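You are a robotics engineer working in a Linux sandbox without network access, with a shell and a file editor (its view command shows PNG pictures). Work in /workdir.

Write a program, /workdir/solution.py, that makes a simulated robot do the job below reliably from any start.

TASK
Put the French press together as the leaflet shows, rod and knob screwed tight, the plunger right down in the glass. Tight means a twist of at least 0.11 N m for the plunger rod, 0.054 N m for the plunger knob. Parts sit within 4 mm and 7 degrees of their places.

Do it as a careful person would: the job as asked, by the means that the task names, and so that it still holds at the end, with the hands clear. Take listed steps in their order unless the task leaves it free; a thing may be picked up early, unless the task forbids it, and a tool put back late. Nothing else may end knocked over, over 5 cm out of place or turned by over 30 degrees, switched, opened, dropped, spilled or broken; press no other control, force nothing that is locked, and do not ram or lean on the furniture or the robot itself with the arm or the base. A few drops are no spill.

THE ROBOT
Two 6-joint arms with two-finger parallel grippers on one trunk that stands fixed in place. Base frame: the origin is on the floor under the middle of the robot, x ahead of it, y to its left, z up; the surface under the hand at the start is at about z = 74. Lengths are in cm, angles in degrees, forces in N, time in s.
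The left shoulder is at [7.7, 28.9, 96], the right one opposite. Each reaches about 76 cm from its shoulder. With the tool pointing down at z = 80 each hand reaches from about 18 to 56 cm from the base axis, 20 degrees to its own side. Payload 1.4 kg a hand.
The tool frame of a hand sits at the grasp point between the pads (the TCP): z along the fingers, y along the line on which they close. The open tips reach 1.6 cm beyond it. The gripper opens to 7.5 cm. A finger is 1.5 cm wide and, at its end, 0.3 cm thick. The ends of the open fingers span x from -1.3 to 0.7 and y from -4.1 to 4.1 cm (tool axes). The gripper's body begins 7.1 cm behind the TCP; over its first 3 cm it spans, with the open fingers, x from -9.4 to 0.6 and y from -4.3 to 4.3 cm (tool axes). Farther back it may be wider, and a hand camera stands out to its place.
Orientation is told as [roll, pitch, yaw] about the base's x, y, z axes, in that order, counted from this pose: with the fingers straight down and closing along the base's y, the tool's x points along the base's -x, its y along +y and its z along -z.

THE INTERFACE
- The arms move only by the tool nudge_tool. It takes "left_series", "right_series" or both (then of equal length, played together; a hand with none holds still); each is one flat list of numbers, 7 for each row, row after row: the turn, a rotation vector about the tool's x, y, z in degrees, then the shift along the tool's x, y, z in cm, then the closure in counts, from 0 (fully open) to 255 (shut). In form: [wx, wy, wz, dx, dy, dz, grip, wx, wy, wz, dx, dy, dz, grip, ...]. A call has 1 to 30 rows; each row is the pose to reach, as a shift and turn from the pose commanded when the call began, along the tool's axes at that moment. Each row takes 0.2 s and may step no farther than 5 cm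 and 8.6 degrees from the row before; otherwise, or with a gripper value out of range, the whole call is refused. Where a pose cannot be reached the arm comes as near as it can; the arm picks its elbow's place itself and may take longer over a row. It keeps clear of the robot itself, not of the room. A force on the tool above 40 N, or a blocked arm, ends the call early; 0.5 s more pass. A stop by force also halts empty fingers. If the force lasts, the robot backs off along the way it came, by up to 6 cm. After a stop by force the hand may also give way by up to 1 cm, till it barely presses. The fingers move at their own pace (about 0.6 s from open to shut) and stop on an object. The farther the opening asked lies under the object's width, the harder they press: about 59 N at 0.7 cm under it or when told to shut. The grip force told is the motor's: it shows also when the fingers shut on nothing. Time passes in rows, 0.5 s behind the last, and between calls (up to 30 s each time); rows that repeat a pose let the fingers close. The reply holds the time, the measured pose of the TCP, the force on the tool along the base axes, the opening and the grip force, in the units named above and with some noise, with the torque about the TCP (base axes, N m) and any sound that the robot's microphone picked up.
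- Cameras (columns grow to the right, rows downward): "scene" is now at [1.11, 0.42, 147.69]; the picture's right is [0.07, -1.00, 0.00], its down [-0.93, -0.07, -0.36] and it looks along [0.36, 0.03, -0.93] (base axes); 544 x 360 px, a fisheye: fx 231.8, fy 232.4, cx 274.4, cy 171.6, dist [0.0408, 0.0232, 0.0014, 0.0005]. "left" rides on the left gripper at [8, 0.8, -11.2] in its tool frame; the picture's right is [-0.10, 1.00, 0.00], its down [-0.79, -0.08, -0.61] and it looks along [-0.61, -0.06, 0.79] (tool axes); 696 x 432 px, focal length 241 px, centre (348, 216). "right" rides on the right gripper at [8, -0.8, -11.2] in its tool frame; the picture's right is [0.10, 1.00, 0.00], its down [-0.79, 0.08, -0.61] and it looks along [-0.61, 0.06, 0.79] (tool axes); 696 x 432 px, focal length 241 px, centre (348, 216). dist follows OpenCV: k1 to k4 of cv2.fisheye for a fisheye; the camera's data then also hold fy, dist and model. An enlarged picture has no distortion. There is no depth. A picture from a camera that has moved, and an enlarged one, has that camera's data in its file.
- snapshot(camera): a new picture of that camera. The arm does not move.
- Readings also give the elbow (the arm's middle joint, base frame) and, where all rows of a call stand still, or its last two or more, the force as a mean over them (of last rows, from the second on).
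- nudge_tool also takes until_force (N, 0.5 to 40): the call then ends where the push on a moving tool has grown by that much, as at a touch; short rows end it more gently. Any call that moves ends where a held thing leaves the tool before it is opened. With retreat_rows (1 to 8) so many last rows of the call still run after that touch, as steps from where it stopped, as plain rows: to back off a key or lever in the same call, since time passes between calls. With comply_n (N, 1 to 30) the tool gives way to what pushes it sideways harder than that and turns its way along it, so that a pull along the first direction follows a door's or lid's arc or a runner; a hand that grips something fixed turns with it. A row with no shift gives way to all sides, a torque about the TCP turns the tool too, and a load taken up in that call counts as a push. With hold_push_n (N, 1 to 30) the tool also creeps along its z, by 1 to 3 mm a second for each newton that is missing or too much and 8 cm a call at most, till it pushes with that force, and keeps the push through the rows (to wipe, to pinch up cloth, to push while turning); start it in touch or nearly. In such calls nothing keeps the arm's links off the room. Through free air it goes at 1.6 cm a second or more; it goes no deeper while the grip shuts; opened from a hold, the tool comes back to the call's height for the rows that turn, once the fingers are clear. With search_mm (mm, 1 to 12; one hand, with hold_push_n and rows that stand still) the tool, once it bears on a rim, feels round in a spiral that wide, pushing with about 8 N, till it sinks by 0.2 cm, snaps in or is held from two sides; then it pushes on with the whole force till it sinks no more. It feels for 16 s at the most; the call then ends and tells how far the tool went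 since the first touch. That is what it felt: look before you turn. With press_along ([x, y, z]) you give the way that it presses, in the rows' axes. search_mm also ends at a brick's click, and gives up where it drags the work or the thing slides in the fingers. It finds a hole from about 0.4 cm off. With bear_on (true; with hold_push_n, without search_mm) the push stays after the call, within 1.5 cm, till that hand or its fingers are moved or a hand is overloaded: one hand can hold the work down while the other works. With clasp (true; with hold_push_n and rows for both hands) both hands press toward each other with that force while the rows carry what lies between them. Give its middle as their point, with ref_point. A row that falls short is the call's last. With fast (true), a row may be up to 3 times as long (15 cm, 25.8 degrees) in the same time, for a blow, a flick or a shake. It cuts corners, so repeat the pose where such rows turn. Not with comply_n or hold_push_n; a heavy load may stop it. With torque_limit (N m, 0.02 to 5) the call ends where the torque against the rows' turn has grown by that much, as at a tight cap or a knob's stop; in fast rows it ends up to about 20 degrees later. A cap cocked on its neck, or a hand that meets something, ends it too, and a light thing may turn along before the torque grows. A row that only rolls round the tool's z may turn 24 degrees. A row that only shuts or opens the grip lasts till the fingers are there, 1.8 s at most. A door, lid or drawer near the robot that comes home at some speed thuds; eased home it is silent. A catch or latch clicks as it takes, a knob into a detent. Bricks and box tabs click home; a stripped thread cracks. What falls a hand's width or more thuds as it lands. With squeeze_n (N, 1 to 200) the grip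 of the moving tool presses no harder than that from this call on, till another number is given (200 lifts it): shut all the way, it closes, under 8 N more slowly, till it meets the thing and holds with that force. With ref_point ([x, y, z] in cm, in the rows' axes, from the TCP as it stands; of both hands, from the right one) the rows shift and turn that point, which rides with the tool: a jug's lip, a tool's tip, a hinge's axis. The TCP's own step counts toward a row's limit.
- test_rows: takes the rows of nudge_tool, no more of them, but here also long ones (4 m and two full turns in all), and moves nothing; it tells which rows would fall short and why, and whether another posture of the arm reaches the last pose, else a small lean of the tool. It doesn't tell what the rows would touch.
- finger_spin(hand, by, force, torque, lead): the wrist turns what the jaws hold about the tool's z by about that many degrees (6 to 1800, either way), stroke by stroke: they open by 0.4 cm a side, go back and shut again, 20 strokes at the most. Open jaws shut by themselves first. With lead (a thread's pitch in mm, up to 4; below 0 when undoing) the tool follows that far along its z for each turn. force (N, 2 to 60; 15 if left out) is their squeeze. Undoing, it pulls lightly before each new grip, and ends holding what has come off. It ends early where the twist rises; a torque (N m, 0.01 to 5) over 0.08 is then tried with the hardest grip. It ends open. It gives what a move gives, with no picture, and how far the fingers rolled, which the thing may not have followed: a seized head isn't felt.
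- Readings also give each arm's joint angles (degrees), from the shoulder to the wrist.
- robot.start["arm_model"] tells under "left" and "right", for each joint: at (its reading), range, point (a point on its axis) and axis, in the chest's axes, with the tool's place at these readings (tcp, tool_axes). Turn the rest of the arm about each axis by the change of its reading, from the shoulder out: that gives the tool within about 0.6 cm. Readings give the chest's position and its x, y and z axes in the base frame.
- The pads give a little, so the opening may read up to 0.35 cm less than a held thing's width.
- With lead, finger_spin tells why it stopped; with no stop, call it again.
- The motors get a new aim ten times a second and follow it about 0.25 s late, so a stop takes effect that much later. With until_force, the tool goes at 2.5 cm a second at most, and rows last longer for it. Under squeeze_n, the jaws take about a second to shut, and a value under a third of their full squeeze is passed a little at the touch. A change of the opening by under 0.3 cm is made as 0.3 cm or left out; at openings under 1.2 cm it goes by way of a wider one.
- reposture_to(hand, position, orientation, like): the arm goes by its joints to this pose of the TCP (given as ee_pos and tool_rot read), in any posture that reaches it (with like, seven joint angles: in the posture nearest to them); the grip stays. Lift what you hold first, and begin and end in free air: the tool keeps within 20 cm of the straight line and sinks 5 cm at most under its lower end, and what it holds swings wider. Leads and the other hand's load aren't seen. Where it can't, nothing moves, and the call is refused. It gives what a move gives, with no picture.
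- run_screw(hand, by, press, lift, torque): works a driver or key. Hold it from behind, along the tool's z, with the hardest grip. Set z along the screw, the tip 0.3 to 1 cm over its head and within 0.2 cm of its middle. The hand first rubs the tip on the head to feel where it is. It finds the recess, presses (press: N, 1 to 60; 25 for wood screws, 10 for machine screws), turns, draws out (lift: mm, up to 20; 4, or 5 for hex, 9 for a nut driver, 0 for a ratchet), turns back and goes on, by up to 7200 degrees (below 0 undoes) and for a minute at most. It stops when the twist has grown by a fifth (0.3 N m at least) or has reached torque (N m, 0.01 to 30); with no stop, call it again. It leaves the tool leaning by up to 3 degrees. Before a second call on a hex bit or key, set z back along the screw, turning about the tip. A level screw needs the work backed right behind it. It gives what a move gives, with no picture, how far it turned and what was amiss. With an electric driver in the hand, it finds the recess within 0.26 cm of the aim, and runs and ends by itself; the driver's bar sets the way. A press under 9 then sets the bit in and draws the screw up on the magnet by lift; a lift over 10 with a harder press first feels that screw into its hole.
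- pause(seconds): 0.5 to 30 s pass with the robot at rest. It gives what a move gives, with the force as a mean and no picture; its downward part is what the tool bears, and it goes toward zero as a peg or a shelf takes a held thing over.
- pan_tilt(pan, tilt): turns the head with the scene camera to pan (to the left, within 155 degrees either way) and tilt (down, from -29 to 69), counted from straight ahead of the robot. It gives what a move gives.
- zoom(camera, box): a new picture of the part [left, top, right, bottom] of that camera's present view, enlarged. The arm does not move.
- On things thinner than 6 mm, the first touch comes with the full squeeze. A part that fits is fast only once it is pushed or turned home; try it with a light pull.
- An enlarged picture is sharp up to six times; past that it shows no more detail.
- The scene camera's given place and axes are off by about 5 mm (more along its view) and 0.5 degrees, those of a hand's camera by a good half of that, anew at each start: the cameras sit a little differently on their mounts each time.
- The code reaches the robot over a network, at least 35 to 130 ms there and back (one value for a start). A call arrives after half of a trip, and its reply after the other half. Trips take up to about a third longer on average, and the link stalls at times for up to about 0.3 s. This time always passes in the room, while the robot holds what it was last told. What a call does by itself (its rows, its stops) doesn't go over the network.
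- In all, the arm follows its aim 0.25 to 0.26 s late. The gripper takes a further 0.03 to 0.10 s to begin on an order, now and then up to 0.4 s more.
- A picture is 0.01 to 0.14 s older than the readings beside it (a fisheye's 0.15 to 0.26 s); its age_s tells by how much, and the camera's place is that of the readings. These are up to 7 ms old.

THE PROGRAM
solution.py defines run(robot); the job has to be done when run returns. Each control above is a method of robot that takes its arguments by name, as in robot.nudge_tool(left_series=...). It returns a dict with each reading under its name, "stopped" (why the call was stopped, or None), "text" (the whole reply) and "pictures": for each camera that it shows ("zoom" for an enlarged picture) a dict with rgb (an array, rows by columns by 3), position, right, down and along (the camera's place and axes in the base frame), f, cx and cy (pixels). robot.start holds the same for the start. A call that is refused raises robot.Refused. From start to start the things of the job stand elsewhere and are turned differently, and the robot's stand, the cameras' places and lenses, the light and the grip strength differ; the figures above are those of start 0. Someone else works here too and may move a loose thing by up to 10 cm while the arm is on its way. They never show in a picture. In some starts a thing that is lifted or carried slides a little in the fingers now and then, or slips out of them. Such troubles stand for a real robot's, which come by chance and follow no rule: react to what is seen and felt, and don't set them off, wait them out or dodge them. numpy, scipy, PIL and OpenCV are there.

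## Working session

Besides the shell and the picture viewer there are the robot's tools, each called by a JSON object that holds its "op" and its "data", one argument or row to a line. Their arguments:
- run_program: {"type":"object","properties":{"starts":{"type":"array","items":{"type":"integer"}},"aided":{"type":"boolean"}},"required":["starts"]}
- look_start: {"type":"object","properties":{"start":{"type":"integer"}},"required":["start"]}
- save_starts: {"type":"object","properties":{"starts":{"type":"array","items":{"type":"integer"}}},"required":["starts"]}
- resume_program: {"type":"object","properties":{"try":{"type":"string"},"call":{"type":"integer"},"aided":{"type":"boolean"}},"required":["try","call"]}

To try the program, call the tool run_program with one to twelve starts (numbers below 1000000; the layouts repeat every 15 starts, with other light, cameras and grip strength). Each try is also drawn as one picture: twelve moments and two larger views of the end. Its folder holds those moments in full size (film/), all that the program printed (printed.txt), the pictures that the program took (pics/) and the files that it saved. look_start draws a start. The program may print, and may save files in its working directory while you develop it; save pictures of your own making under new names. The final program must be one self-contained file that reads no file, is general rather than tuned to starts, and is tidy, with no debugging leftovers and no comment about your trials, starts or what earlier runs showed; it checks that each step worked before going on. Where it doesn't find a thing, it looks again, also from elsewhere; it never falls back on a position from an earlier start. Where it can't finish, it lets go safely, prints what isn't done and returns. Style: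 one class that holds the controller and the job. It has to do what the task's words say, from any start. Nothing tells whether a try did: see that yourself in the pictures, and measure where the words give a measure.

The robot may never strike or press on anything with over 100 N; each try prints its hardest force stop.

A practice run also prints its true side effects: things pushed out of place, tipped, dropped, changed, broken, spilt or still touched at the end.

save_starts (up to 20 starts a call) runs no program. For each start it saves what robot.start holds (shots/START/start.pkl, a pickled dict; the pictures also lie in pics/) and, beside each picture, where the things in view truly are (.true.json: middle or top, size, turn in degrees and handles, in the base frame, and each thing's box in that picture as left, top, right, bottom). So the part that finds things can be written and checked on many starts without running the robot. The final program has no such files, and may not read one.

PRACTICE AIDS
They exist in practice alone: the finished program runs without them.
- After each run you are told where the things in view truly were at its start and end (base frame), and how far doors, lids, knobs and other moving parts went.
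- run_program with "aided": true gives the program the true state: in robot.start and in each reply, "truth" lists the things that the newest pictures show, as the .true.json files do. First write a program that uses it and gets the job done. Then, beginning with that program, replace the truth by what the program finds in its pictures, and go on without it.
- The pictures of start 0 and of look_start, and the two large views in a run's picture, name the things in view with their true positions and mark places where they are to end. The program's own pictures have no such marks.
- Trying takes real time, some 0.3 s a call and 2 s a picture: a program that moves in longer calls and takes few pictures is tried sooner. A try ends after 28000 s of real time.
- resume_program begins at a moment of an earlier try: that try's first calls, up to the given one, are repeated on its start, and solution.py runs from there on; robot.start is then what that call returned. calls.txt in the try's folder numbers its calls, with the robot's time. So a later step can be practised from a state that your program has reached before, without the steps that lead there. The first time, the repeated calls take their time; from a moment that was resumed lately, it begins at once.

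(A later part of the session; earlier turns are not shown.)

```bash
cd /workdir; ls; wc -l src/*; cat dev/mk.sh; cat src/a_geo.py src/a_parts.py src/a_const.py
```

```text
__pycache__
dev
lay.py
pics
runs
shots
solution.py
src
start0
   19 src/a_const.py
   22 src/a_geo.py
  177 src/a_kin.py
   50 src/a_parts.py
  152 src/a_pic.py
  293 src/b_est.py
  316 src/c_mot.py
  408 src/d_job.py
 1437 total
#!/bin/bash
# mk.sh LAST [RESUME] [SAVE]
cd /workdir/src; cat a_geo.py a_parts.py a_const.py a_kin.py a_pic.py b_est.py c_mot.py d_job.py ../dev/hook.py > ../solution.py
echo "LAST=${1:-99};RESUME='${2}';SAVE=${3:-1}" >> ../solution.py; python3 -m py_compile ../solution.py
"""Put a French press together with two arms.

All parts are bodies of revolution. One Kalman filter holds their poses together with the
errors of the arms and cameras, and is updated by fitting the parts' edges to pictures.
Lengths are in cm and angles in degrees; poses are 4 x 4 matrices in the base frame.
"""
from types import SimpleNamespace as Record

import cv2
import numpy as np
from scipy import ndimage
from scipy.sparse.csgraph import dijkstra
from scipy.spatial.transform import Rotation

TABLE = 74.0
BOARD = 74.8
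PEDESTAL = 76.0

# The parts. outline: (radius, height) from the foot up. rings: circles that show as edges.
# paint: a circle on the surface with its colour as log(R/G), log(B/G), log(brightness/table).
# grip: the height of the fingertips, how far along the tool its axis lies, and its width there.
# foot: the height at which it is found.
PARTS = {
    'cross plate': dict(
        outline=[(2.89, 0), (2.89, .75), (2.84, .8), (.3, .8), (.3, 3.47), (.17, 3.6)],
        rings=[(2.89, 0), (2.89, .75), (2.6, .8), (.75, .8), (.17, 3.6)],
        paint=(2.75, .8), colour=(.08, -.15, .27), grip=(1.5, .6, .6), foot=TABLE),
    'silver mesh': dict(
        outline=[(2.89, 0), (2.89, .35), (2.84, .4)],
        rings=[(2.89, .05), (2.89, .35), (2.6, .4), (.65, .35), (.35, .4)],
        paint=(1.7, .3), colour=(.11, -.13, .38), grip=(-.35, 1.05, 5.8), foot=PEDESTAL),
    'red spacer': dict(
        outline=[(2.89, 0), (2.89, .35), (2.84, .4)],
        rings=[(2.89, .05), (2.89, .35), (2.4, .4), (.7, .4), (.35, .4)],
        paint=(2.65, .4), colour=(1.11, -.23, -.25), grip=(-.35, 1.05, 5.8), foot=PEDESTAL),
    'gold mesh': dict(
        outline=[(2.89, 0), (2.89, .35), (2.84, .4)],
        rings=[(2.89, .05), (2.89, .35), (2.6, .4), (.65, .35), (.35, .4)],
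        paint=(1.7, .3), colour=(.28, -.72, .14), grip=(-.35, 1.05, 5.8), foot=PEDESTAL),
    'spiral plate': dict(
        outline=[(2.89, 0), (2.89, .55), (2.84, .6)],
        rings=[(2.89, .05), (2.89, .55), (2.3, .6), (1.05, .6), (.35, .6)],
        paint=(2.6, .6), colour=(.11, -.12, -.12), grip=(-.3, 1, 5.8), foot=PEDESTAL),
    'plunger rod': dict(
        outline=[(.8, 0), (.8, 2.15), (.3, 2.5), (.3, 16.57), (.17, 16.7)],
        rings=[(.8, 0), (.8, 1.4), (.8, 2.15), (.17, 16.7)],
        paint=(.55, 2.3), colour=(.14, -.18, .18), grip=(12.8, 0, .6), foot=BOARD),
    'splash guard': dict(
        outline=[(2.9, 0), (2.9, 1.2), (3.29, 1.2), (3.29, 1.45), (.8, 1.5), (.8, 2.35), (.75, 2.4)],
        rings=[(3.29, 1.45), (.8, 1.5), (.8, 2.35), (.34, 2.4)],
        paint=(2.3, 1.5), colour=(.11, -.1, -.56), grip=(1.7, 1.2, 1.6), foot=TABLE, recess=1.2),
    'copper lid': dict(
        outline=[(3.24, 0), (3.24, .6), (2.4, 1.5), (1.1, 1.8), (1.1, 2.65), (1.05, 2.7)],
        rings=[(3.24, 0), (3.24, .6), (1.1, 1.8), (1.1, 2.65), (.34, 2.7)],
        paint=(2.3, 1.5), colour=(.57, -.56, -.16), grip=(1.95, 1.2, 2.2), foot=TABLE, recess=1.1),
    'guide bush': dict(
        outline=[(.78, 0), (.78, .85), (.73, .9)],
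        rings=[(.78, 0), (.78, .85), (.34, .9)],
        paint=(.56, .9), colour=(.08, -.13, .77), grip=(.15, 1.15, 1.56), foot=TABLE),
    'plunger knob': dict(
        outline=[(.85, 0), (.85, 1.4), (1.33, 1.6), (1.33, 2.4), (1.2, 2.65), (.5, 3)],
        rings=[(.85, 0), (1.33, 1.6), (1.33, 2.4)],
        paint=(.8, 2.8), colour=(.11, -.1, -.65), grip=(.9, .5, 2.66), foot=TABLE),
    'glass beaker': dict(
        outline=[(3.25, 0), (3.25, 12.2)],
        rings=[(3.25, 12.2), (3.05, 12.2), (3.2, .2)],
        paint=(1.5, .3), colour=(.01, -.18, 0), grip=(9.1, .8, 6.5), foot=TABLE),
    'press frame': dict(
        outline=[(3.55, 0), (3.55, 1.9), (0, 1.9), (0, 7.4), (3.55, 7.4), (3.55, 8.8)],
        rings=[(3.55, 0), (3.55, 1.9), (3.55, 7.4), (3.55, 8.8), (3.35, 8.8)],
        paint=(3.45, 8.8), colour=(.49, -.45, -.13), grip=(7, .5, 7.1), foot=TABLE),
}
COLOUR_WEIGHT = np.array([1.6, 1.6, .8])
SEEN = .4
WORKSPACE = np.array([(18, -48), (80, 38)])
FAR, LEFT, PER_CM = 100, 50, 10
PARKED = {'left': ([22, 29, 98], 0), 'right': ([18, -49, 98], -60)}
CLEAR_SIGHT = .55
HANDLE = np.array([(5, 0, 8), (6.3, 0, 8), (7.5, 0, 7.6), (8, 0, 6.5), (8, 0, 5), (8, 0, 3.5), (7.5, 0, 2.2)])
DECK = (16.3, 86.3)
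TRUNK = (0, 0, 110, 8, 40, 0)
DRIFT = np.array([.05, .06, .06, .1, .1, .1])
CALIBRATION_VIEWS = [((30, 12, 98), -10, 0), ((28, 20, 99), -55, 0), ((30, 0, 98), 25, 15)]
LEANS = (0, 8, 16, 24, 32, 40, 48)
SEARCH = [[(0, 0)], [(0, 0), (.2, 0), (-.2, 0)], [(0, .2), (0, -.2), (.38, 0), (-.38, 0)],
          [(.22, .28), (-.22, .28), (-.22, -.28), (.22, -.28)]]
SIDE_LEANS = (72, 66, 78)
SPINS = np.arange(0, 360, 7.5)
LONGEST_ROW = 2.7
SOCKET_GRIP = (.5, 1, 1.6)
GLASS_FLOOR, FRAME_FLOOR = .3, .3
```

```bash
cd /workdir; cat src/a_kin.py src/a_pic.py src/b_est.py
```

```text
# The arms: link lengths, joint ranges and how far each joint trails its command.
UPPER_ARM, FOREARM, WRIST = 26.4, np.array([24.5, 0, 6.0]), 7.4
WRIST_TO_TCP = np.array([4.4, 0, 16.63])
JOINT_MIN = np.array([-148, -88, 2, -88, 2, -118.])
JOINT_MAX = np.array([173, 118, 175, 88, 178, 118.])
FRICTION_LAG = np.array([.23, .7, .4, .22, .33, .28])
SOFTNESS = np.degrees(1 / np.array([80, 80, 80, 10, 10, 10]))
BACKLASH = np.array([.15, .06, .01, .02, .04, .05])
TOOL_DOWN = np.diag([-1., 1, -1, 1])
OPEN = 7.5

# One finger in the tool frame, y counted from its pad: straight edges and corners of its hull.
FINGER_EDGES = np.array([[(-1.79, 0, 0), (-3.45, 0, -2.6)], [(.7, .23, 1.2), (.8, .45, -.5)],
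                         [(.8, .53, -1.2), (.8, 1.65, -3.9)]])
FINGER_HULL = np.array([(-.5, 0, 1.6), (.5, 0, 1.6), (.5, .25, 1.6), (.8, .5, -1), (1.1, 2.5, -5.8),
                        (1.6, 2.6, -7.1), (1.6, 0, -7.1), (-7, 0, -7.1), (-7, 1.5, -7.1)])


class Trouble(Exception):
    """A step did not go as planned."""


def unit(v):
    return v / (np.linalg.norm(v, axis=-1, keepdims=True) + 1e-12)


def shift(v):
    v = np.asarray(v, float)
    T = np.broadcast_to(np.eye(4), v.shape[:-1] + (4, 4)).copy()
    T[..., :3, 3] = v
    return T


def turn(axis, degrees):
    a = np.radians(degrees)
    T = shift(np.zeros(np.shape(a) + (3,)))
    i, j = (axis + 1) % 3, (axis + 2) % 3
    T[..., i, i] = T[..., j, j] = np.cos(a)
    T[..., j, i], T[..., i, j] = np.sin(a), -np.sin(a)
    return T


def motion(v):
    """The pose for a rotation vector and a shift, six numbers in a row."""
    v = np.asarray(v, float)
    T = shift(v[..., 3:])
    R = Rotation.from_rotvec(v[..., :3].reshape(-1, 3), degrees=True).as_matrix()
    T[..., :3, :3] = R.reshape(v.shape[:-1] + (3, 3))
    return T


def screw(T):
    """The inverse of motion()."""
    w = Rotation.from_matrix(T[..., :3, :3].reshape(-1, 3, 3)).as_rotvec(degrees=True)
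    return np.concatenate([w.reshape(T.shape[:-2] + (3,)), T[..., :3, 3]], -1)


def inverse(T):
    return np.linalg.inv(T)


def carry(T, points):
    """Points (n x 3) seen from outside the frame or frames T."""
    return points @ np.swapaxes(T[..., :3, :3], -1, -2) + T[..., None, :3, 3]


def tool_pose(position, heading, lean=0):
    """The fingers point down, leaning ahead along the heading, and close on a level line."""
    return shift(position) @ turn(2, heading) @ turn(1, -np.asarray(lean)) @ TOOL_DOWN


def shoulder(side):
    return np.array([6, 30 * side, 96.])


def forward(side, q):
    """The tool's pose at the joint angles q, and points along the arm."""
    T = shift(shoulder(side)) @ turn(2, -side * q[..., 0]) @ shift([2, 0, 0])
    joints = [T]
    for axis, angle, link in ((1, q[..., 1], [0, 0, UPPER_ARM]), (1, q[..., 2] - 90, FOREARM),
                              (1, q[..., 3] - 90, [0, 0, -WRIST])):
        joints.append(joints[-1] @ turn(axis, angle) @ shift(link))
    joints.append(joints[-1] @ shift([4.5, 0, 0]))
    tool = joints[3] @ turn(0, side * (q[..., 4] - 90)) @ turn(2, side * q[..., 5]) @ TOOL_DOWN
    return tool @ shift(WRIST_TO_TCP), np.stack([T[..., :3, 3] for T in joints], -2)


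def backward(side, T):
    """The joint angles for tool poses; nan where the arm is too short."""
    wrist = T[..., :3, 3] - T[..., :3, :3] @ WRIST_TO_TCP - shoulder(side)
    azimuth = np.degrees(np.arctan2(wrist[..., 1], wrist[..., 0]))
    R = turn(2, -azimuth) @ T @ TOOL_DOWN
    pitch = np.arctan2(R[..., 0, 2], R[..., 2, 2])
    R = turn(1, -np.degrees(pitch)) @ R
    out = np.hypot(wrist[..., 0], wrist[..., 1]) + WRIST * np.sin(pitch) - 2
    up = wrist[..., 2] + WRIST * np.cos(pitch)
    fore = np.linalg.norm(FOREARM)
    cosine = (out ** 2 + up ** 2 - UPPER_ARM ** 2 - fore ** 2) / (2 * UPPER_ARM * fore)
    bend = np.arccos(np.where(abs(cosine) < .985, cosine, np.nan))
    upper = np.arctan2(out, up) - np.arctan2(fore * np.sin(bend), UPPER_ARM + fore * np.cos(bend))
    elbow = bend - np.arctan2(FOREARM[0], FOREARM[2])
    q = np.stack([-side * np.radians(azimuth), upper, elbow, pitch - upper - elbow,
                  side * np.arctan2(-R[..., 1, 2], R[..., 2, 2]),
                  side * np.arctan2(-R[..., 0, 1], R[..., 0, 0])], -1)
    return np.degrees(q) + [0, 0, 90, 90, 90, 0]


def gravity_torque(side, q):
    """Roughly what each joint bears of the arm's weight, in N m."""
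    tool, joints = forward(side, q[..., None, :] + np.vstack([np.zeros(6), .01 * np.eye(6)]))
    energy = joints[..., 2] @ [.6, 1.1, .9, 0, .4] + .9 * (tool @ [-4, 0, -9, 1])[..., 2]
    return .0981 * (energy[..., :1] - energy[..., 1:]) / np.radians(.01)


def strain(side, q):
    """How far the commands must lead the joints for each newton that the tool presses down with."""
    heights = forward(side, q[..., None, :] + np.vstack([np.zeros(6), .01 * np.eye(6)]))[0][..., 2, 3]
    return SOFTNESS * (heights[..., :1] - heights[..., 1:]) / 100 / np.radians(.01)


def hand_balls(side, opening):
    """Balls (x, y, z, radius) in the tool frame that fill the fingers, gripper and camera."""
    balls = []
    for z, back, front, r in ((1.35, -.2, .15, .25), (.7, -.8, .2, .3), (-.2, -1.5, .2, .4),
                              (-1.4, -2.2, .1, .55), (-2.8, -3, 0, .75), (-4.3, -4.3, -.2, 1),
                              (-6.1, -8.2, -.4, 1.3)):
        for x in np.linspace(back, front, int((front - back) / (1.8 * r)) + 2):
            balls += [(x, s * (opening / 2 + r - .05), z, r) for s in (-1, 1)]
    balls += [(x, y, -8.7, 1.8) for x in np.linspace(-7.9, -.8, 4) for y in np.linspace(-3.4, 3.4, 4)]
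    balls += [(-4.4, 0, -12, 3.3), (-4.4, 0, -16, 3.5), (8.6, .85 * side, -12.1, 2.1)]
    return np.array(balls + [(x, .6 * side, -12.2, 1) for x in np.arange(0, 7, 1.5)])


def link_balls(side, q):
    """Centres and radii of balls that fill the arm's links."""
    joints = forward(side, q)[1]
    along = [.3, .55, .8, 1, 1.2, 1.4, 1.6, 1.8, 2, 3, 4]
    blend = np.array([np.interp(along, range(5), row) for row in np.eye(5)]).T
    return blend @ joints, np.array([5, 5, 5, 5, 5.5, 5, 4.5, 4.5, 4.5, 4, 4])


def body_gap(side, q, opening):
    """How far the hand is, by its joint readings, from where the robot bars it: deck and shoulder."""
    balls = hand_balls(side, opening)
    x, y, z = carry(forward(side, q)[0], balls[:, :3]).transpose(2, 0, 1)
    deck = np.hypot(np.maximum(x - DECK[0], 0), np.maximum(z - DECK[1], 0))
    column = np.hypot(np.maximum(np.hypot(x - 6, y - 30 * side) - 5.5, 0), np.maximum(z - 100, 0))
    return (np.minimum(deck, column) - balls[:, 3]).min(1)


def between(start, end, fractions):
    """Poses on the straight way from one pose to another."""
    k = np.asarray(fractions)[:, None]
    T = start @ motion(k * screw(inverse(start) @ end) * [1, 1, 1, 0, 0, 0])
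    T[:, :3, 3] = start[:3, 3] + k * (end[:3, 3] - start[:3, 3])
    return T


def distance(start, end):
    """The length of a move, with 3 degrees counting as 1 cm."""
    move = screw(inverse(start) @ end)
    return np.maximum(np.linalg.norm(move[..., :3], axis=-1) / 3, np.linalg.norm(move[..., 3:], axis=-1))


def lifted(T, height):
    return shift([0, 0, height]) @ T


def swing(source, target):
    """The least turn that takes one direction to another."""
    axis = np.cross(source, target)
    return motion(np.r_[unit(axis) * np.degrees(np.arctan2(np.linalg.norm(axis), np.dot(source, target))), 0, 0, 0])


def tilt(T):
    return np.degrees(np.arccos(np.clip(T[2, 2], -1, 1)))


def project(pic, points):
    """Pixels and depths of points given in the camera's frame."""
    depth = points[..., 2]
    return points[..., :2] / np.maximum(depth, .5)[..., None] * pic.f + pic.centre, depth


def hidden(part, points, eye, margin):
    """Which points the part covers from the eye, all in the part's frame."""
    rising = np.nonzero(np.diff(part.outline[:, 1]) > 1e-6)[0]
    (r0, z0), (r1, z1) = part.outline[rising].T, part.outline[rising + 1].T
    ray = unit(eye - points)
    height, rise = points[:, 2:], np.where(abs(ray[:, 2:]) < 1e-4, 1e-4, ray[:, 2:])
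    run = np.linalg.norm(ray[:, :2], axis=1, keepdims=True) + 1e-6
    ends = (z0 - height) / rise, (z1 - height) / rise
    enter, leave = np.maximum(np.minimum(*ends), .04), np.maximum(*ends)
    nearest = -(points[:, :2] * ray[:, :2]).sum(1, keepdims=True) / run ** 2
    miss = np.maximum((points[:, :2] ** 2).sum(1, keepdims=True) - (nearest * run) ** 2, 0)
    slope = (r1 - r0) / (z1 - z0)
    skew = np.clip(slope * rise / run, -.9999, .9999)
    t = np.clip(nearest + skew * np.sqrt(miss / (1 - skew ** 2)) / run, enter, np.maximum(leave, enter))
    gap = np.sqrt(miss + ((t - nearest) * run) ** 2) - r0 - slope * (height + t * rise - z0)
    return ((leave > enter) & (gap < margin)).any(1)


def contour(part, eye, spacing):
    """Points and tangents on the part's rings and silhouette as seen from the eye."""
    if part.lines is not None:
        k = np.linspace(0, 1, 12)[:, None]
        start, span = part.lines[:, :1], part.lines[:, 1:] - part.lines[:, :1]
        return (start + k * span).reshape(-1, 3), np.repeat(unit(span[:, 0]), len(k), 0)
    facing, distance = np.arctan2(eye[1], eye[0]), np.hypot(eye[0], eye[1]) + 1e-6
    points, tangents = [], []
    for r, z in part.rings:
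        n = int(np.clip(2 * np.pi * r / spacing, 12, 70))
        a = facing + (np.arange(n) + .5) * 2 * np.pi / n
        points.append(np.c_[r * np.cos(a), r * np.sin(a), np.full(n, z)])
        tangents.append(np.c_[-np.sin(a), np.cos(a), np.zeros(n)])
    for (r0, z0), (r1, z1) in zip(part.outline, part.outline[1:]):
        if z1 - z0 < .1 or r0 == 0:
            continue
        cosine = (r0 + (r1 - r0) * (eye[2] - z0) / (z1 - z0)) / distance
        n = int(min((z1 - z0) * distance / np.linalg.norm(eye) / spacing, 40))
        if abs(cosine) < .97 and n > 0:
            for a in facing + np.arccos(cosine) * np.array([-1, 1]):
                low, high = (np.array([r * np.cos(a), r * np.sin(a), z]) for r, z in ((r0, z0), (r1, z1)))
                points.append(low + (np.arange(n)[:, None] + .5) / n * (high - low))
                tangents.append(np.tile(unit(high - low), (n, 1)))
    points, tangents = np.vstack(points), np.vstack(tangents)
    seen = ~hidden(part, points, eye, -.012) | part.clear
    return points[seen], tangents[seen]


def edge_points(pic, part, T, blockers=(), step=5):
    """The visible edge points of a part at the pose T in the camera's frame.

    blockers are (part, pose) pairs that may stand in the way.
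    """
    spacing = step * max((T @ [0, 0, part.height / 2, 1])[2], 4) / pic.f
    local, tangents = contour(part, inverse(T)[:3, 3], spacing)
    points = carry(T, local)
    uv, depth = project(pic, points)
    seen = (depth > 2) & (uv > 3).all(1) & (uv < np.array(pic.mask.shape[::-1]) - 4).all(1)
    if part.lines is None:
        seen[seen] = pic.mask[uv[seen, 1].astype(int), uv[seen, 0].astype(int)] == 0
        for other, pose in blockers:
            if other is not part and not other.clear and seen.any():
                back = inverse(pose)
                seen[seen] = ~hidden(other, carry(back, points[seen]), back[:3, 3], .03)
    plane = np.cross(tangents[seen] @ T[:3, :3].T, points[seen])
    plane /= np.linalg.norm(plane[:, :2], axis=1, keepdims=True) + 1e-9
    return Record(local=local[seen], uv=uv[seen], normal=plane[:, :2], plane=plane, depth=depth[seen])


def edge_peaks(pic, edge, reach):
    """Offsets (pixels) along each point's normal, and how clearly an edge lies at each."""
    blur = .8 if reach <= 4 else 1.2 if reach <= 8 else 2.
    if blur not in pic.cache:
        image = cv2.GaussianBlur(pic.image, (0, 0), blur)
        grain = np.linalg.norm(image[::3, 2::3] - image[::3, :-2:3], axis=2) / 2
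        pic.cache[blur] = image, 2.5 * np.percentile(grain[grain > 0], 35) + 1.5 / blur
    image, faint = pic.cache[blur]
    step = max(.5, reach / 12)
    offsets = np.arange(-reach - 2 * step, reach + 2.01 * step, step)
    across = offsets[None, :, None] * edge.normal[:, None]
    along = edge.normal[:, ::-1] * [1, -1] * 1.2 * blur
    profile = sum(cv2.remap(image, ((edge.uv + k * along)[:, None] + across).astype(np.float32), None,
                            cv2.INTER_CUBIC, borderMode=cv2.BORDER_REPLICATE) for k in range(-2, 3)) / 5
    slope = np.linalg.norm(profile[:, 2:] - profile[:, :-2], axis=2) / (2 * step)
    a, b, c = slope[:, :-2], slope[:, 1:-1], slope[:, 2:]
    place = offsets[2:-2] + step * np.clip(.5 * (a - c) / np.minimum(a - 2 * b + c, -1e-6), -.5, .5)
    clarity = b ** 2 / (b ** 2 + faint ** 2) * (.75 + .25 * b / (b + 4 * faint))
    return place, np.where((b >= a) & (b > c), clarity, 0) ** 2


def edge_match(pic, uv, normal, shrink):
    """How well sets of pixels lie on edges with the given normals, give or take shrink pixels."""
    if ('match', shrink) not in pic.cache:
        image = cv2.GaussianBlur(pic.image, (0, 0), .5 * shrink + .3)[::shrink, ::shrink]
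        gx, gy = cv2.Sobel(image, cv2.CV_32F, 1, 0) / 8, cv2.Sobel(image, cv2.CV_32F, 0, 1) / 8
        xx, xy, yy = (gx * gx).sum(2), (gx * gy).sum(2), (gy * gy).sum(2)
        power = xx + yy + 1e-6
        faint = 2.5 * np.sqrt(np.percentile(power, 50)) + 1.5
        ridge, maps = power / cv2.dilate(power, np.ones((3, 3))), []
        for a in np.arange(8) * np.pi / 8:
            g = (np.cos(a) ** 2 * xx + np.sin(2 * a) * xy + np.sin(a) ** 2 * yy).astype(np.float32)
            response = cv2.dilate((g / power) ** 4 * g / (g + faint ** 2) * ridge, np.ones((3, 3)))
            response -= .6 * cv2.blur(response, (15, 15))
            response[[0, -1]] = response[:, [0, -1]] = 0
            maps.append(response)
        pic.cache['match', shrink] = np.array(maps)
    maps = pic.cache['match', shrink]
    way = np.round(np.arctan2(normal[:, 1], normal[:, 0]) * 8 / np.pi).astype(int) % 8
    u, v = (np.clip(uv[..., i] / shrink + .5, 0, maps.shape[2 - i] - 1).astype(int) for i in (0, 1))
    return maps[way, v, u].mean(-1)


def tint(pic, uv=None):
    """log(R/G), log(B/G) and the log of the brightness over the picture's median, at pixels."""
    if 'tint' not in pic.cache:
        red, green, blue = np.log(cv2.GaussianBlur(pic.rgb.astype(np.float32), (0, 0), 1) + 6).transpose(2, 0, 1)
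        light = (red + green + blue) / 3
        pic.cache['tint'] = np.dstack([red - green, blue - green, light - np.median(light[pic.mask == 0])])
    image = pic.cache['tint']
    if uv is None:
        return image
    u, v = (np.clip(uv[..., i] + .5, 0, image.shape[1 - i] - 1).astype(int) for i in (0, 1))
    return image[v, u]


def circle(radius, height, n=12):
    a = np.arange(n) * 2 * np.pi / n
    return np.c_[radius * np.cos(a), radius * np.sin(a), np.full(n, height)]


def grid(*axes):
    return np.stack(np.meshgrid(*axes, indexing='ij'), -1).reshape(-1, len(axes))


def camera_pose(data):
    T = shift(data['position'])
    T[:3, :3] = Rotation.from_matrix(np.array([data['right'], data['down'], data['along']]).T).as_matrix()
< truncated lines 321-357 >
..., sigma))

    def add_part(self, name, outline, rings, recess=0, **data):
        part = self.add_node(name, None, np.eye(4), np.zeros(6))
        vars(part).update(data, outline=np.array(outline, float), rings=rings, recess=recess, lines=None, found=False,
                          height=outline[-1][1], radius=max(outline)[0], clear=name == 'glass beaker')
        return part

    def add_arm(self, name, side):
        """An arm's errors: joint zeros, sag under gravity, and the seat of its shoulder."""
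        arm = Record(name=name, side=side, held=None, closure=0, command=None, way_back=None,
                     slack=np.zeros(6), way=np.zeros(6), bias=np.zeros(6))
        arm.zeros = self.allot([0, .3, .2, 0, 0, 0], [.3, .5, .6, 4.5, 3.5, 5])
        arm.sag = self.allot([0, .055, 0, .3, .6, 0], [0, .02, .05, .3, .5, 0])
        arm.seat = self.allot([0, -1.15, 0, 0, 0, -.3], [.2, .35, .3, .4, .3, .3])
        coupling = np.eye(len(self.x))
        coupling[arm.seat.start + 3, arm.zeros.start + 3] = .38
        self.P = coupling @ self.P @ coupling.T
        self.read_joints(arm, self.robot.start)
        arm.view = self.robot.start['pictures'][name]
        mount = inverse(forward(side, arm.q)[0]) @ camera_pose(arm.view)
        arm.camera = self.add_node(name, arm, mount, [.25, .25, .25, .18, .18, .35])
        arm.fingers = self.add_node('fingers', arm, np.eye(4), np.zeros(6))
        edges = FINGER_EDGES + [0, OPEN / 2, 0]
        vars(arm.fingers).update(lines=np.vstack([edges, edges * [1, -1, 1]]), height=0)
        return arm

    def read_joints(self, arm, reply):
        """Take the joint readings, refined by the finer reading of the tool's position."""
        q = np.array(reply[arm.name + '_joint angles'])[[0, 1, 3, 4, 5, 6]]
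        places = forward(arm.side, q + np.vstack([np.zeros(6), .01 * np.eye(6)]))[0][:, :3, 3]
        rate = 100 * (places[1:] - places[0])
        arm.q = q + rate @ np.linalg.solve(rate.T @ rate + .25 * np.eye(3), reply[arm.name + '_ee_pos'] - places[0])
        arm.opening = reply[arm.name + '_grip_width']
        arm.force = np.array(reply[arm.name + '_contact_force'])
        arm.torque = np.array(reply[arm.name + '_wrist_torque'])

    def seat_error(self, arm, x):
        origin = shift(shoulder(arm.side))
        return origin @ motion(x[..., arm.seat]) @ inverse(origin)

    def joint_error(self, arm, q, x):
        return x[..., arm.zeros] + x[..., arm.sag] * gravity_torque(arm.side, q)

    def pose(self, node, x=None):
        """Where a tool, camera or part truly is, for the present state or for the states x."""
        x = self.x if x is None else x
        if node is None:
            return np.eye(4)
        if node is self.left or node is self.right:
            q = node.q + node.slack + self.joint_error(node, node.q, x)
            return self.seat_error(node, x) @ forward(node.side, q)[0]
        return self.pose(node.parent, x) @ node.rest @ motion(x[..., node.slot]) @ shift([0, 0, -node.pivot])

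    def place(self, node):
        return self.pose(node)[:3, 3]

    def hang(self, part, parent, T, sigma, pivot=0):
        """From now on the part goes with the parent; T is its pose relative to it."""
        part.parent, part.rest, part.pivot, part.found = parent, T @ shift([0, 0, pivot]), pivot, True
        self.x[part.slot] = self.P[part.slot] = self.P[:, part.slot] = 0
        self.doubt(part.slot, sigma)

    def stand(self, part, position, sigma):
        self.hang(part, None, shift(position), [0, 0, 0, sigma, sigma, .01])

    def doubt(self, slot, sigma):
        self.P[slot, slot] += np.diag(np.square(sigma))

    def root(self, part):
        while part.parent is not None and part.parent.name in PARTS:
            part = part.parent
        return part

    def group(self, part):
        """The part and all that rides on it."""
        riders = [other for other in self.parts.values() if other.parent is part]
        return [part] + [member for rider in riders for member in self.group(rider)]

    def known(self):
        return [part for part in self.parts.values() if self.root(part).found]

    def standing(self):
        return [part for part in self.known() if self.root(part).parent is None]

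    def state_axes(self):
        """The state's independent errors, one standard deviation in each row."""
        variances, vectors = np.linalg.eigh(self.P)
        keep = variances > 1e-11
        return (vectors[:, keep] * np.sqrt(variances[keep])).T

    # ---- Pictures

    def picture(self, camera, data, swing=np.eye(4)):
        """Wrap a pinhole picture and mask what the arms cover in it."""
        rgb = data['rgb']
        pic = Record(camera=camera, swing=swing, rgb=rgb, image=16 * np.sqrt(rgb.astype(np.float32) + 4),
                     f=data['f'], centre=np.array([data['cx'], data['cy']]) - .5, cache={},
                     mask=(rgb.max(2) == 0).astype(np.uint8))
        pic.mask = cv2.dilate(cv2.erode(pic.mask, np.ones((7, 7))), np.ones((15, 15)))
        eye = self.eye(pic)
        for arm in self.arms:
            tool = eye @ self.pose(arm)
            margin = .1 if camera is arm.camera else .3
            finger = (FINGER_HULL[:, None] + margin * grid(*[[-1, 1]] * 3)).reshape(-1, 3) + [0, arm.opening / 2, 0]
            rack = grid([-1, 1.9], [-6.5, 6.5], [-6.4, -11])
            for corners in finger, finger * [1, -1, 1], rack:
                uv, depth = project(pic, carry(tool, corners))
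                if depth.min() > 1:
                    cv2.fillConvexPoly(pic.mask, cv2.convexHull(uv.astype(np.int32)), 1)
            if camera is not arm.camera:
                centres, radii = self.balls(arm, arm.q[None], self.pose(arm)[None], arm.opening)
                uv, depth = project(pic, carry(eye, centres[0]))
                for (u, v), z, r in zip(uv, depth, radii):
                    if z > 2 * r > 1.9:
                        cv2.circle(pic.mask, (int(u), int(v)), int(1.15 * pic.f * (r + .3) / z), 1, -1)
        return pic

    def balls(self, arm, q, tools, opening):
        hand = hand_balls(arm.side, opening)
        centres, radii = link_balls(arm.side, q)
        return np.concatenate([carry(tools, hand[:, :3]), centres], 1), np.r_[hand[:, 3], radii]

    def eye(self, pic, x=None):
        """Takes base coordinates to those of the picture's camera."""
        return inverse(self.pose(pic.camera, x) @ pic.swing)

    def edges(self, pic, parts, x=None, step=5):
        eye = self.eye(pic, x)
        blockers = [(part, eye @ self.pose(part, x)) for part in self.known()]
        return [edge_points(pic, part, eye @ self.pose(part, x), blockers, step) for part in parts]

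    def sweep(self, pic, parts):
        """The state, within its three most telling errors, that lays the parts best on edges."""
        edges = self.edges(pic, parts, step=8)
        normal = np.vstack([edge.normal for edge in edges])
        if len(normal) < 8:
            return self.x
        some = slice(None, None, len(normal) // 250 + 1)

        def pixels(x):
            eye = self.eye(pic, x)
            points = [carry(eye @ self.pose(part, x), edge.local) for part, edge in zip(parts, edges)]
            return project(pic, np.concatenate(points, -2)[..., some, :])[0]

        axes = self.state_axes()
        moves = (pixels(self.x + .01 * axes) - pixels(self.x)).reshape(len(axes), -1) / .01
        mix, sigma, _ = np.linalg.svd(moves / np.sqrt(moves.shape[1] / 2), full_matrices=False)
        sigma = sigma[:3] + 1e-6
        ways = mix[:, :3].T @ axes / sigma[:, None]
        best, span = np.zeros(3), 3 * sigma
        while span.max() > 4:
            step = max(span.max() / 10, 1.5)
            trials = best + step * grid(*[np.arange(-k, k + 1) for k in np.round(span / step)])
            score = edge_match(pic, pixels(self.x + trials @ ways), normal[some], int(.7 * step + .5))
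            best = trials[np.argmax(score * (1 - .015 * ((trials / sigma) ** 2).sum(1)))]
            span = np.minimum(span, 2 * step)
        return self.x + best @ ways

    def fit(self, pic, parts, guess):
        """An iterated Kalman update on the parts' edges: state, covariance and each part's score.

        The score is the share of a part's visible outline that was met; nan if too little shows.
        """
        axes = self.state_axes()
        n = len(axes)
        z = np.linalg.lstsq(axes.T, guess - self.x, rcond=None)[0]
        fine = max(1, pic.f / 700) if pic.camera is not self.scene else 1
        for reach in fine * np.array([6, 4, 2.5]):
            x = self.x + (z + np.vstack([np.zeros(n), .001 * np.eye(n)])) @ axes
            eye, rows = self.eye(pic, x), []
            for i, (part, edge) in enumerate(zip(parts, self.edges(pic, parts, x[0]))):
                if len(edge.uv) >= 10:
                    T = eye @ self.pose(part, x)
                    lever = (edge.plane * (pic.f / edge.depth)[:, None])[:, :, None] * np.pad(
                        edge.local, ((0, 0), (0, 1)), constant_values=1)[:, None]
                    rate = lever.reshape(-1, 12) @ (T[1:, :3] - T[0, :3]).reshape(n, 12).T / .001
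                    noise = np.hypot(.5, .015 * pic.f / edge.depth)
                    rows.append((rate, *edge_peaks(pic, edge, reach), noise, np.full(len(noise), i)))
            if not rows:
                return self.x, self.P, np.full(len(parts), np.nan)
            offsets = np.vstack([row[1] for row in rows])
            rate, clarity, noise, owner = (np.concatenate([row[i] for row in rows]) for i in (0, 2, 3, 4))
            share = np.minimum(1, 25 / np.bincount(owner)[owner])
            step = np.zeros(n)
            for width in reach * np.array([.6, .6, .5, .5, .4, .4, .33, .33]):
                pull = clarity * np.exp(-.5 * ((offsets - (rate @ step)[:, None]) / width) ** 2)
                total = pull.sum(1)
                weight = share * total / (total + .25) / np.maximum(noise, .6 * width) ** 2
                information = rate.T @ (rate * weight[:, None]) + np.eye(n)
                step = np.linalg.solve(information, rate.T @ (weight * (pull * offsets).sum(1) / (total + 1e-9)) - z)
            z = z + step
        hit = np.sqrt(clarity * np.exp(-((offsets - (rate @ step)[:, None]) / (2.4 * noise[:, None])) ** 2)).max(1)
        scores = np.array([hit[owner == i].mean() if i in owner else np.nan for i in range(len(parts))])
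        return self.x + z @ axes, axes.T @ np.linalg.solve(information, axes), scores

    def observe(self, pic, parts):
        """Update the state from those parts that show where expected; returns all their scores."""
        x, P, scores = self.fit(pic, parts, self.sweep(pic, parts))
        good = [part for part, score in zip(parts, scores) if score > SEEN]
        if good and (scores <= SEEN).any():
            x, P, _ = self.fit(pic, good, x)
        if good:
            self.x, self.P = x, (P + P.T) / 2
        return dict(zip((part.name for part in parts), scores))

    def colour_miss(self, pic, part, T):
        """How far the colour on the part, at poses T in the camera's frame, is from its own."""
        colour = np.median(tint(pic, project(pic, carry(T, circle(*part.paint)))[0]), -2)
        return np.linalg.norm((colour - part.colour) * COLOUR_WEIGHT, axis=-1)

    def find(self, pic, part, region):
        """Search the region (two corners) for a standing part with its riders, and take it into the state."""
        eye, group = self.eye(pic), self.group(part)
        others = [other for other in self.standing() if self.root(other) is not part]
        face = [member for member in group if member is part or member.radius > 2][-1]
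        places, scores = [], []
        for middle in grid(*[np.arange(low + 4, high + 4, 8) for low, high in np.transpose(region)], [part.foot]):
            self.stand(part, middle, 0)
            edges = self.edges(pic, group, step=7)
            points = np.vstack([carry(self.pose(member), edge.local) for member, edge in zip(group, edges)])
            spots = middle + grid(np.arange(-4, 4, .3), np.arange(-4, 4, .3), [0])
            for other in others:
                spots = spots[np.linalg.norm((spots - self.place(other))[:, :2], axis=1) > other.radius + part.radius]
            if self.room is not None:
                spots = spots[ndimage.map_coordinates(self.room.gaps[..., 2], (spots[:, :2] + [0, 60]).T, order=0) > -.4]
            if len(points) < 10 or not len(spots):
                continue
            some, T = slice(None, None, len(points) // 60 + 1), eye @ shift(spots - middle)
            shrink = int(np.clip(.25 * pic.f / carry(eye, points)[:, 2].mean() + .5, 1, 6))
            normal = np.vstack([edge.normal for edge in edges])
            score = edge_match(pic, project(pic, carry(T, points[some]))[0], normal[some], shrink)
            places.append(spots)
            scores.append(score - .25 * np.minimum(self.colour_miss(pic, face, T @ self.pose(face)), 1))
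        best = None
        if places:
            places, scores = np.vstack(places), np.concatenate(scores)
            for _ in range(3):
                spot = places[scores.argmax()]
                scores[np.linalg.norm(places - spot, axis=1) < 2] = -1
                self.stand(part, spot, 1.5)
                x, P, fits = self.fit(pic, group, self.x)
                score = fits[[member is face for member in group]][0]
                miss = self.colour_miss(pic, face, self.eye(pic, x) @ self.pose(face, x))
                if score > SEEN and miss < 1 and (best is None or score - .4 * miss > best[0]):
                    best = score - .4 * miss, spot, x, P
        if best:
            self.stand(part, best[1], 1.5)
            self.x, self.P = best[2:]
        part.found = best is not None
        return part.found

    def overhead(self, tiles):
        """Join enlarged scene pictures into one that looks straight down on the table."""
        given = self.scene.rest = camera_pose(tiles[0])
        cells = grid(FAR - np.arange(88 * PER_CM) / PER_CM, LEFT - np.arange(108 * PER_CM) / PER_CM, [TABLE])
        points = carry(inverse(given), cells).reshape(88 * PER_CM, -1, 3)
        total, weights = 0, 1e-9
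        for tile in tiles:
            uv = (points[..., :2] / points[..., 2:] * tile['f'] + [tile['cx'] - .5, tile['cy'] - .5]).astype(np.float32)
            weight = np.minimum(uv, np.array(tile['rgb'].shape[1::-1]) - 1 - uv).min(-1, keepdims=True).clip(0) ** 4
            total, weights = total + weight * cv2.remap(tile['rgb'], uv, None, cv2.INTER_CUBIC), weights + weight
        position = given[:3, 3]
        view = dict(rgb=np.round(total / weights).astype(np.uint8), f=PER_CM * (position[2] - TABLE),
                    cx=PER_CM * (LEFT - position[1]) + .5, cy=PER_CM * (FAR - position[0]) + .5)
        return self.picture(self.scene, view, inverse(given) @ shift(position) @ turn(2, 90) @ TOOL_DOWN)
```

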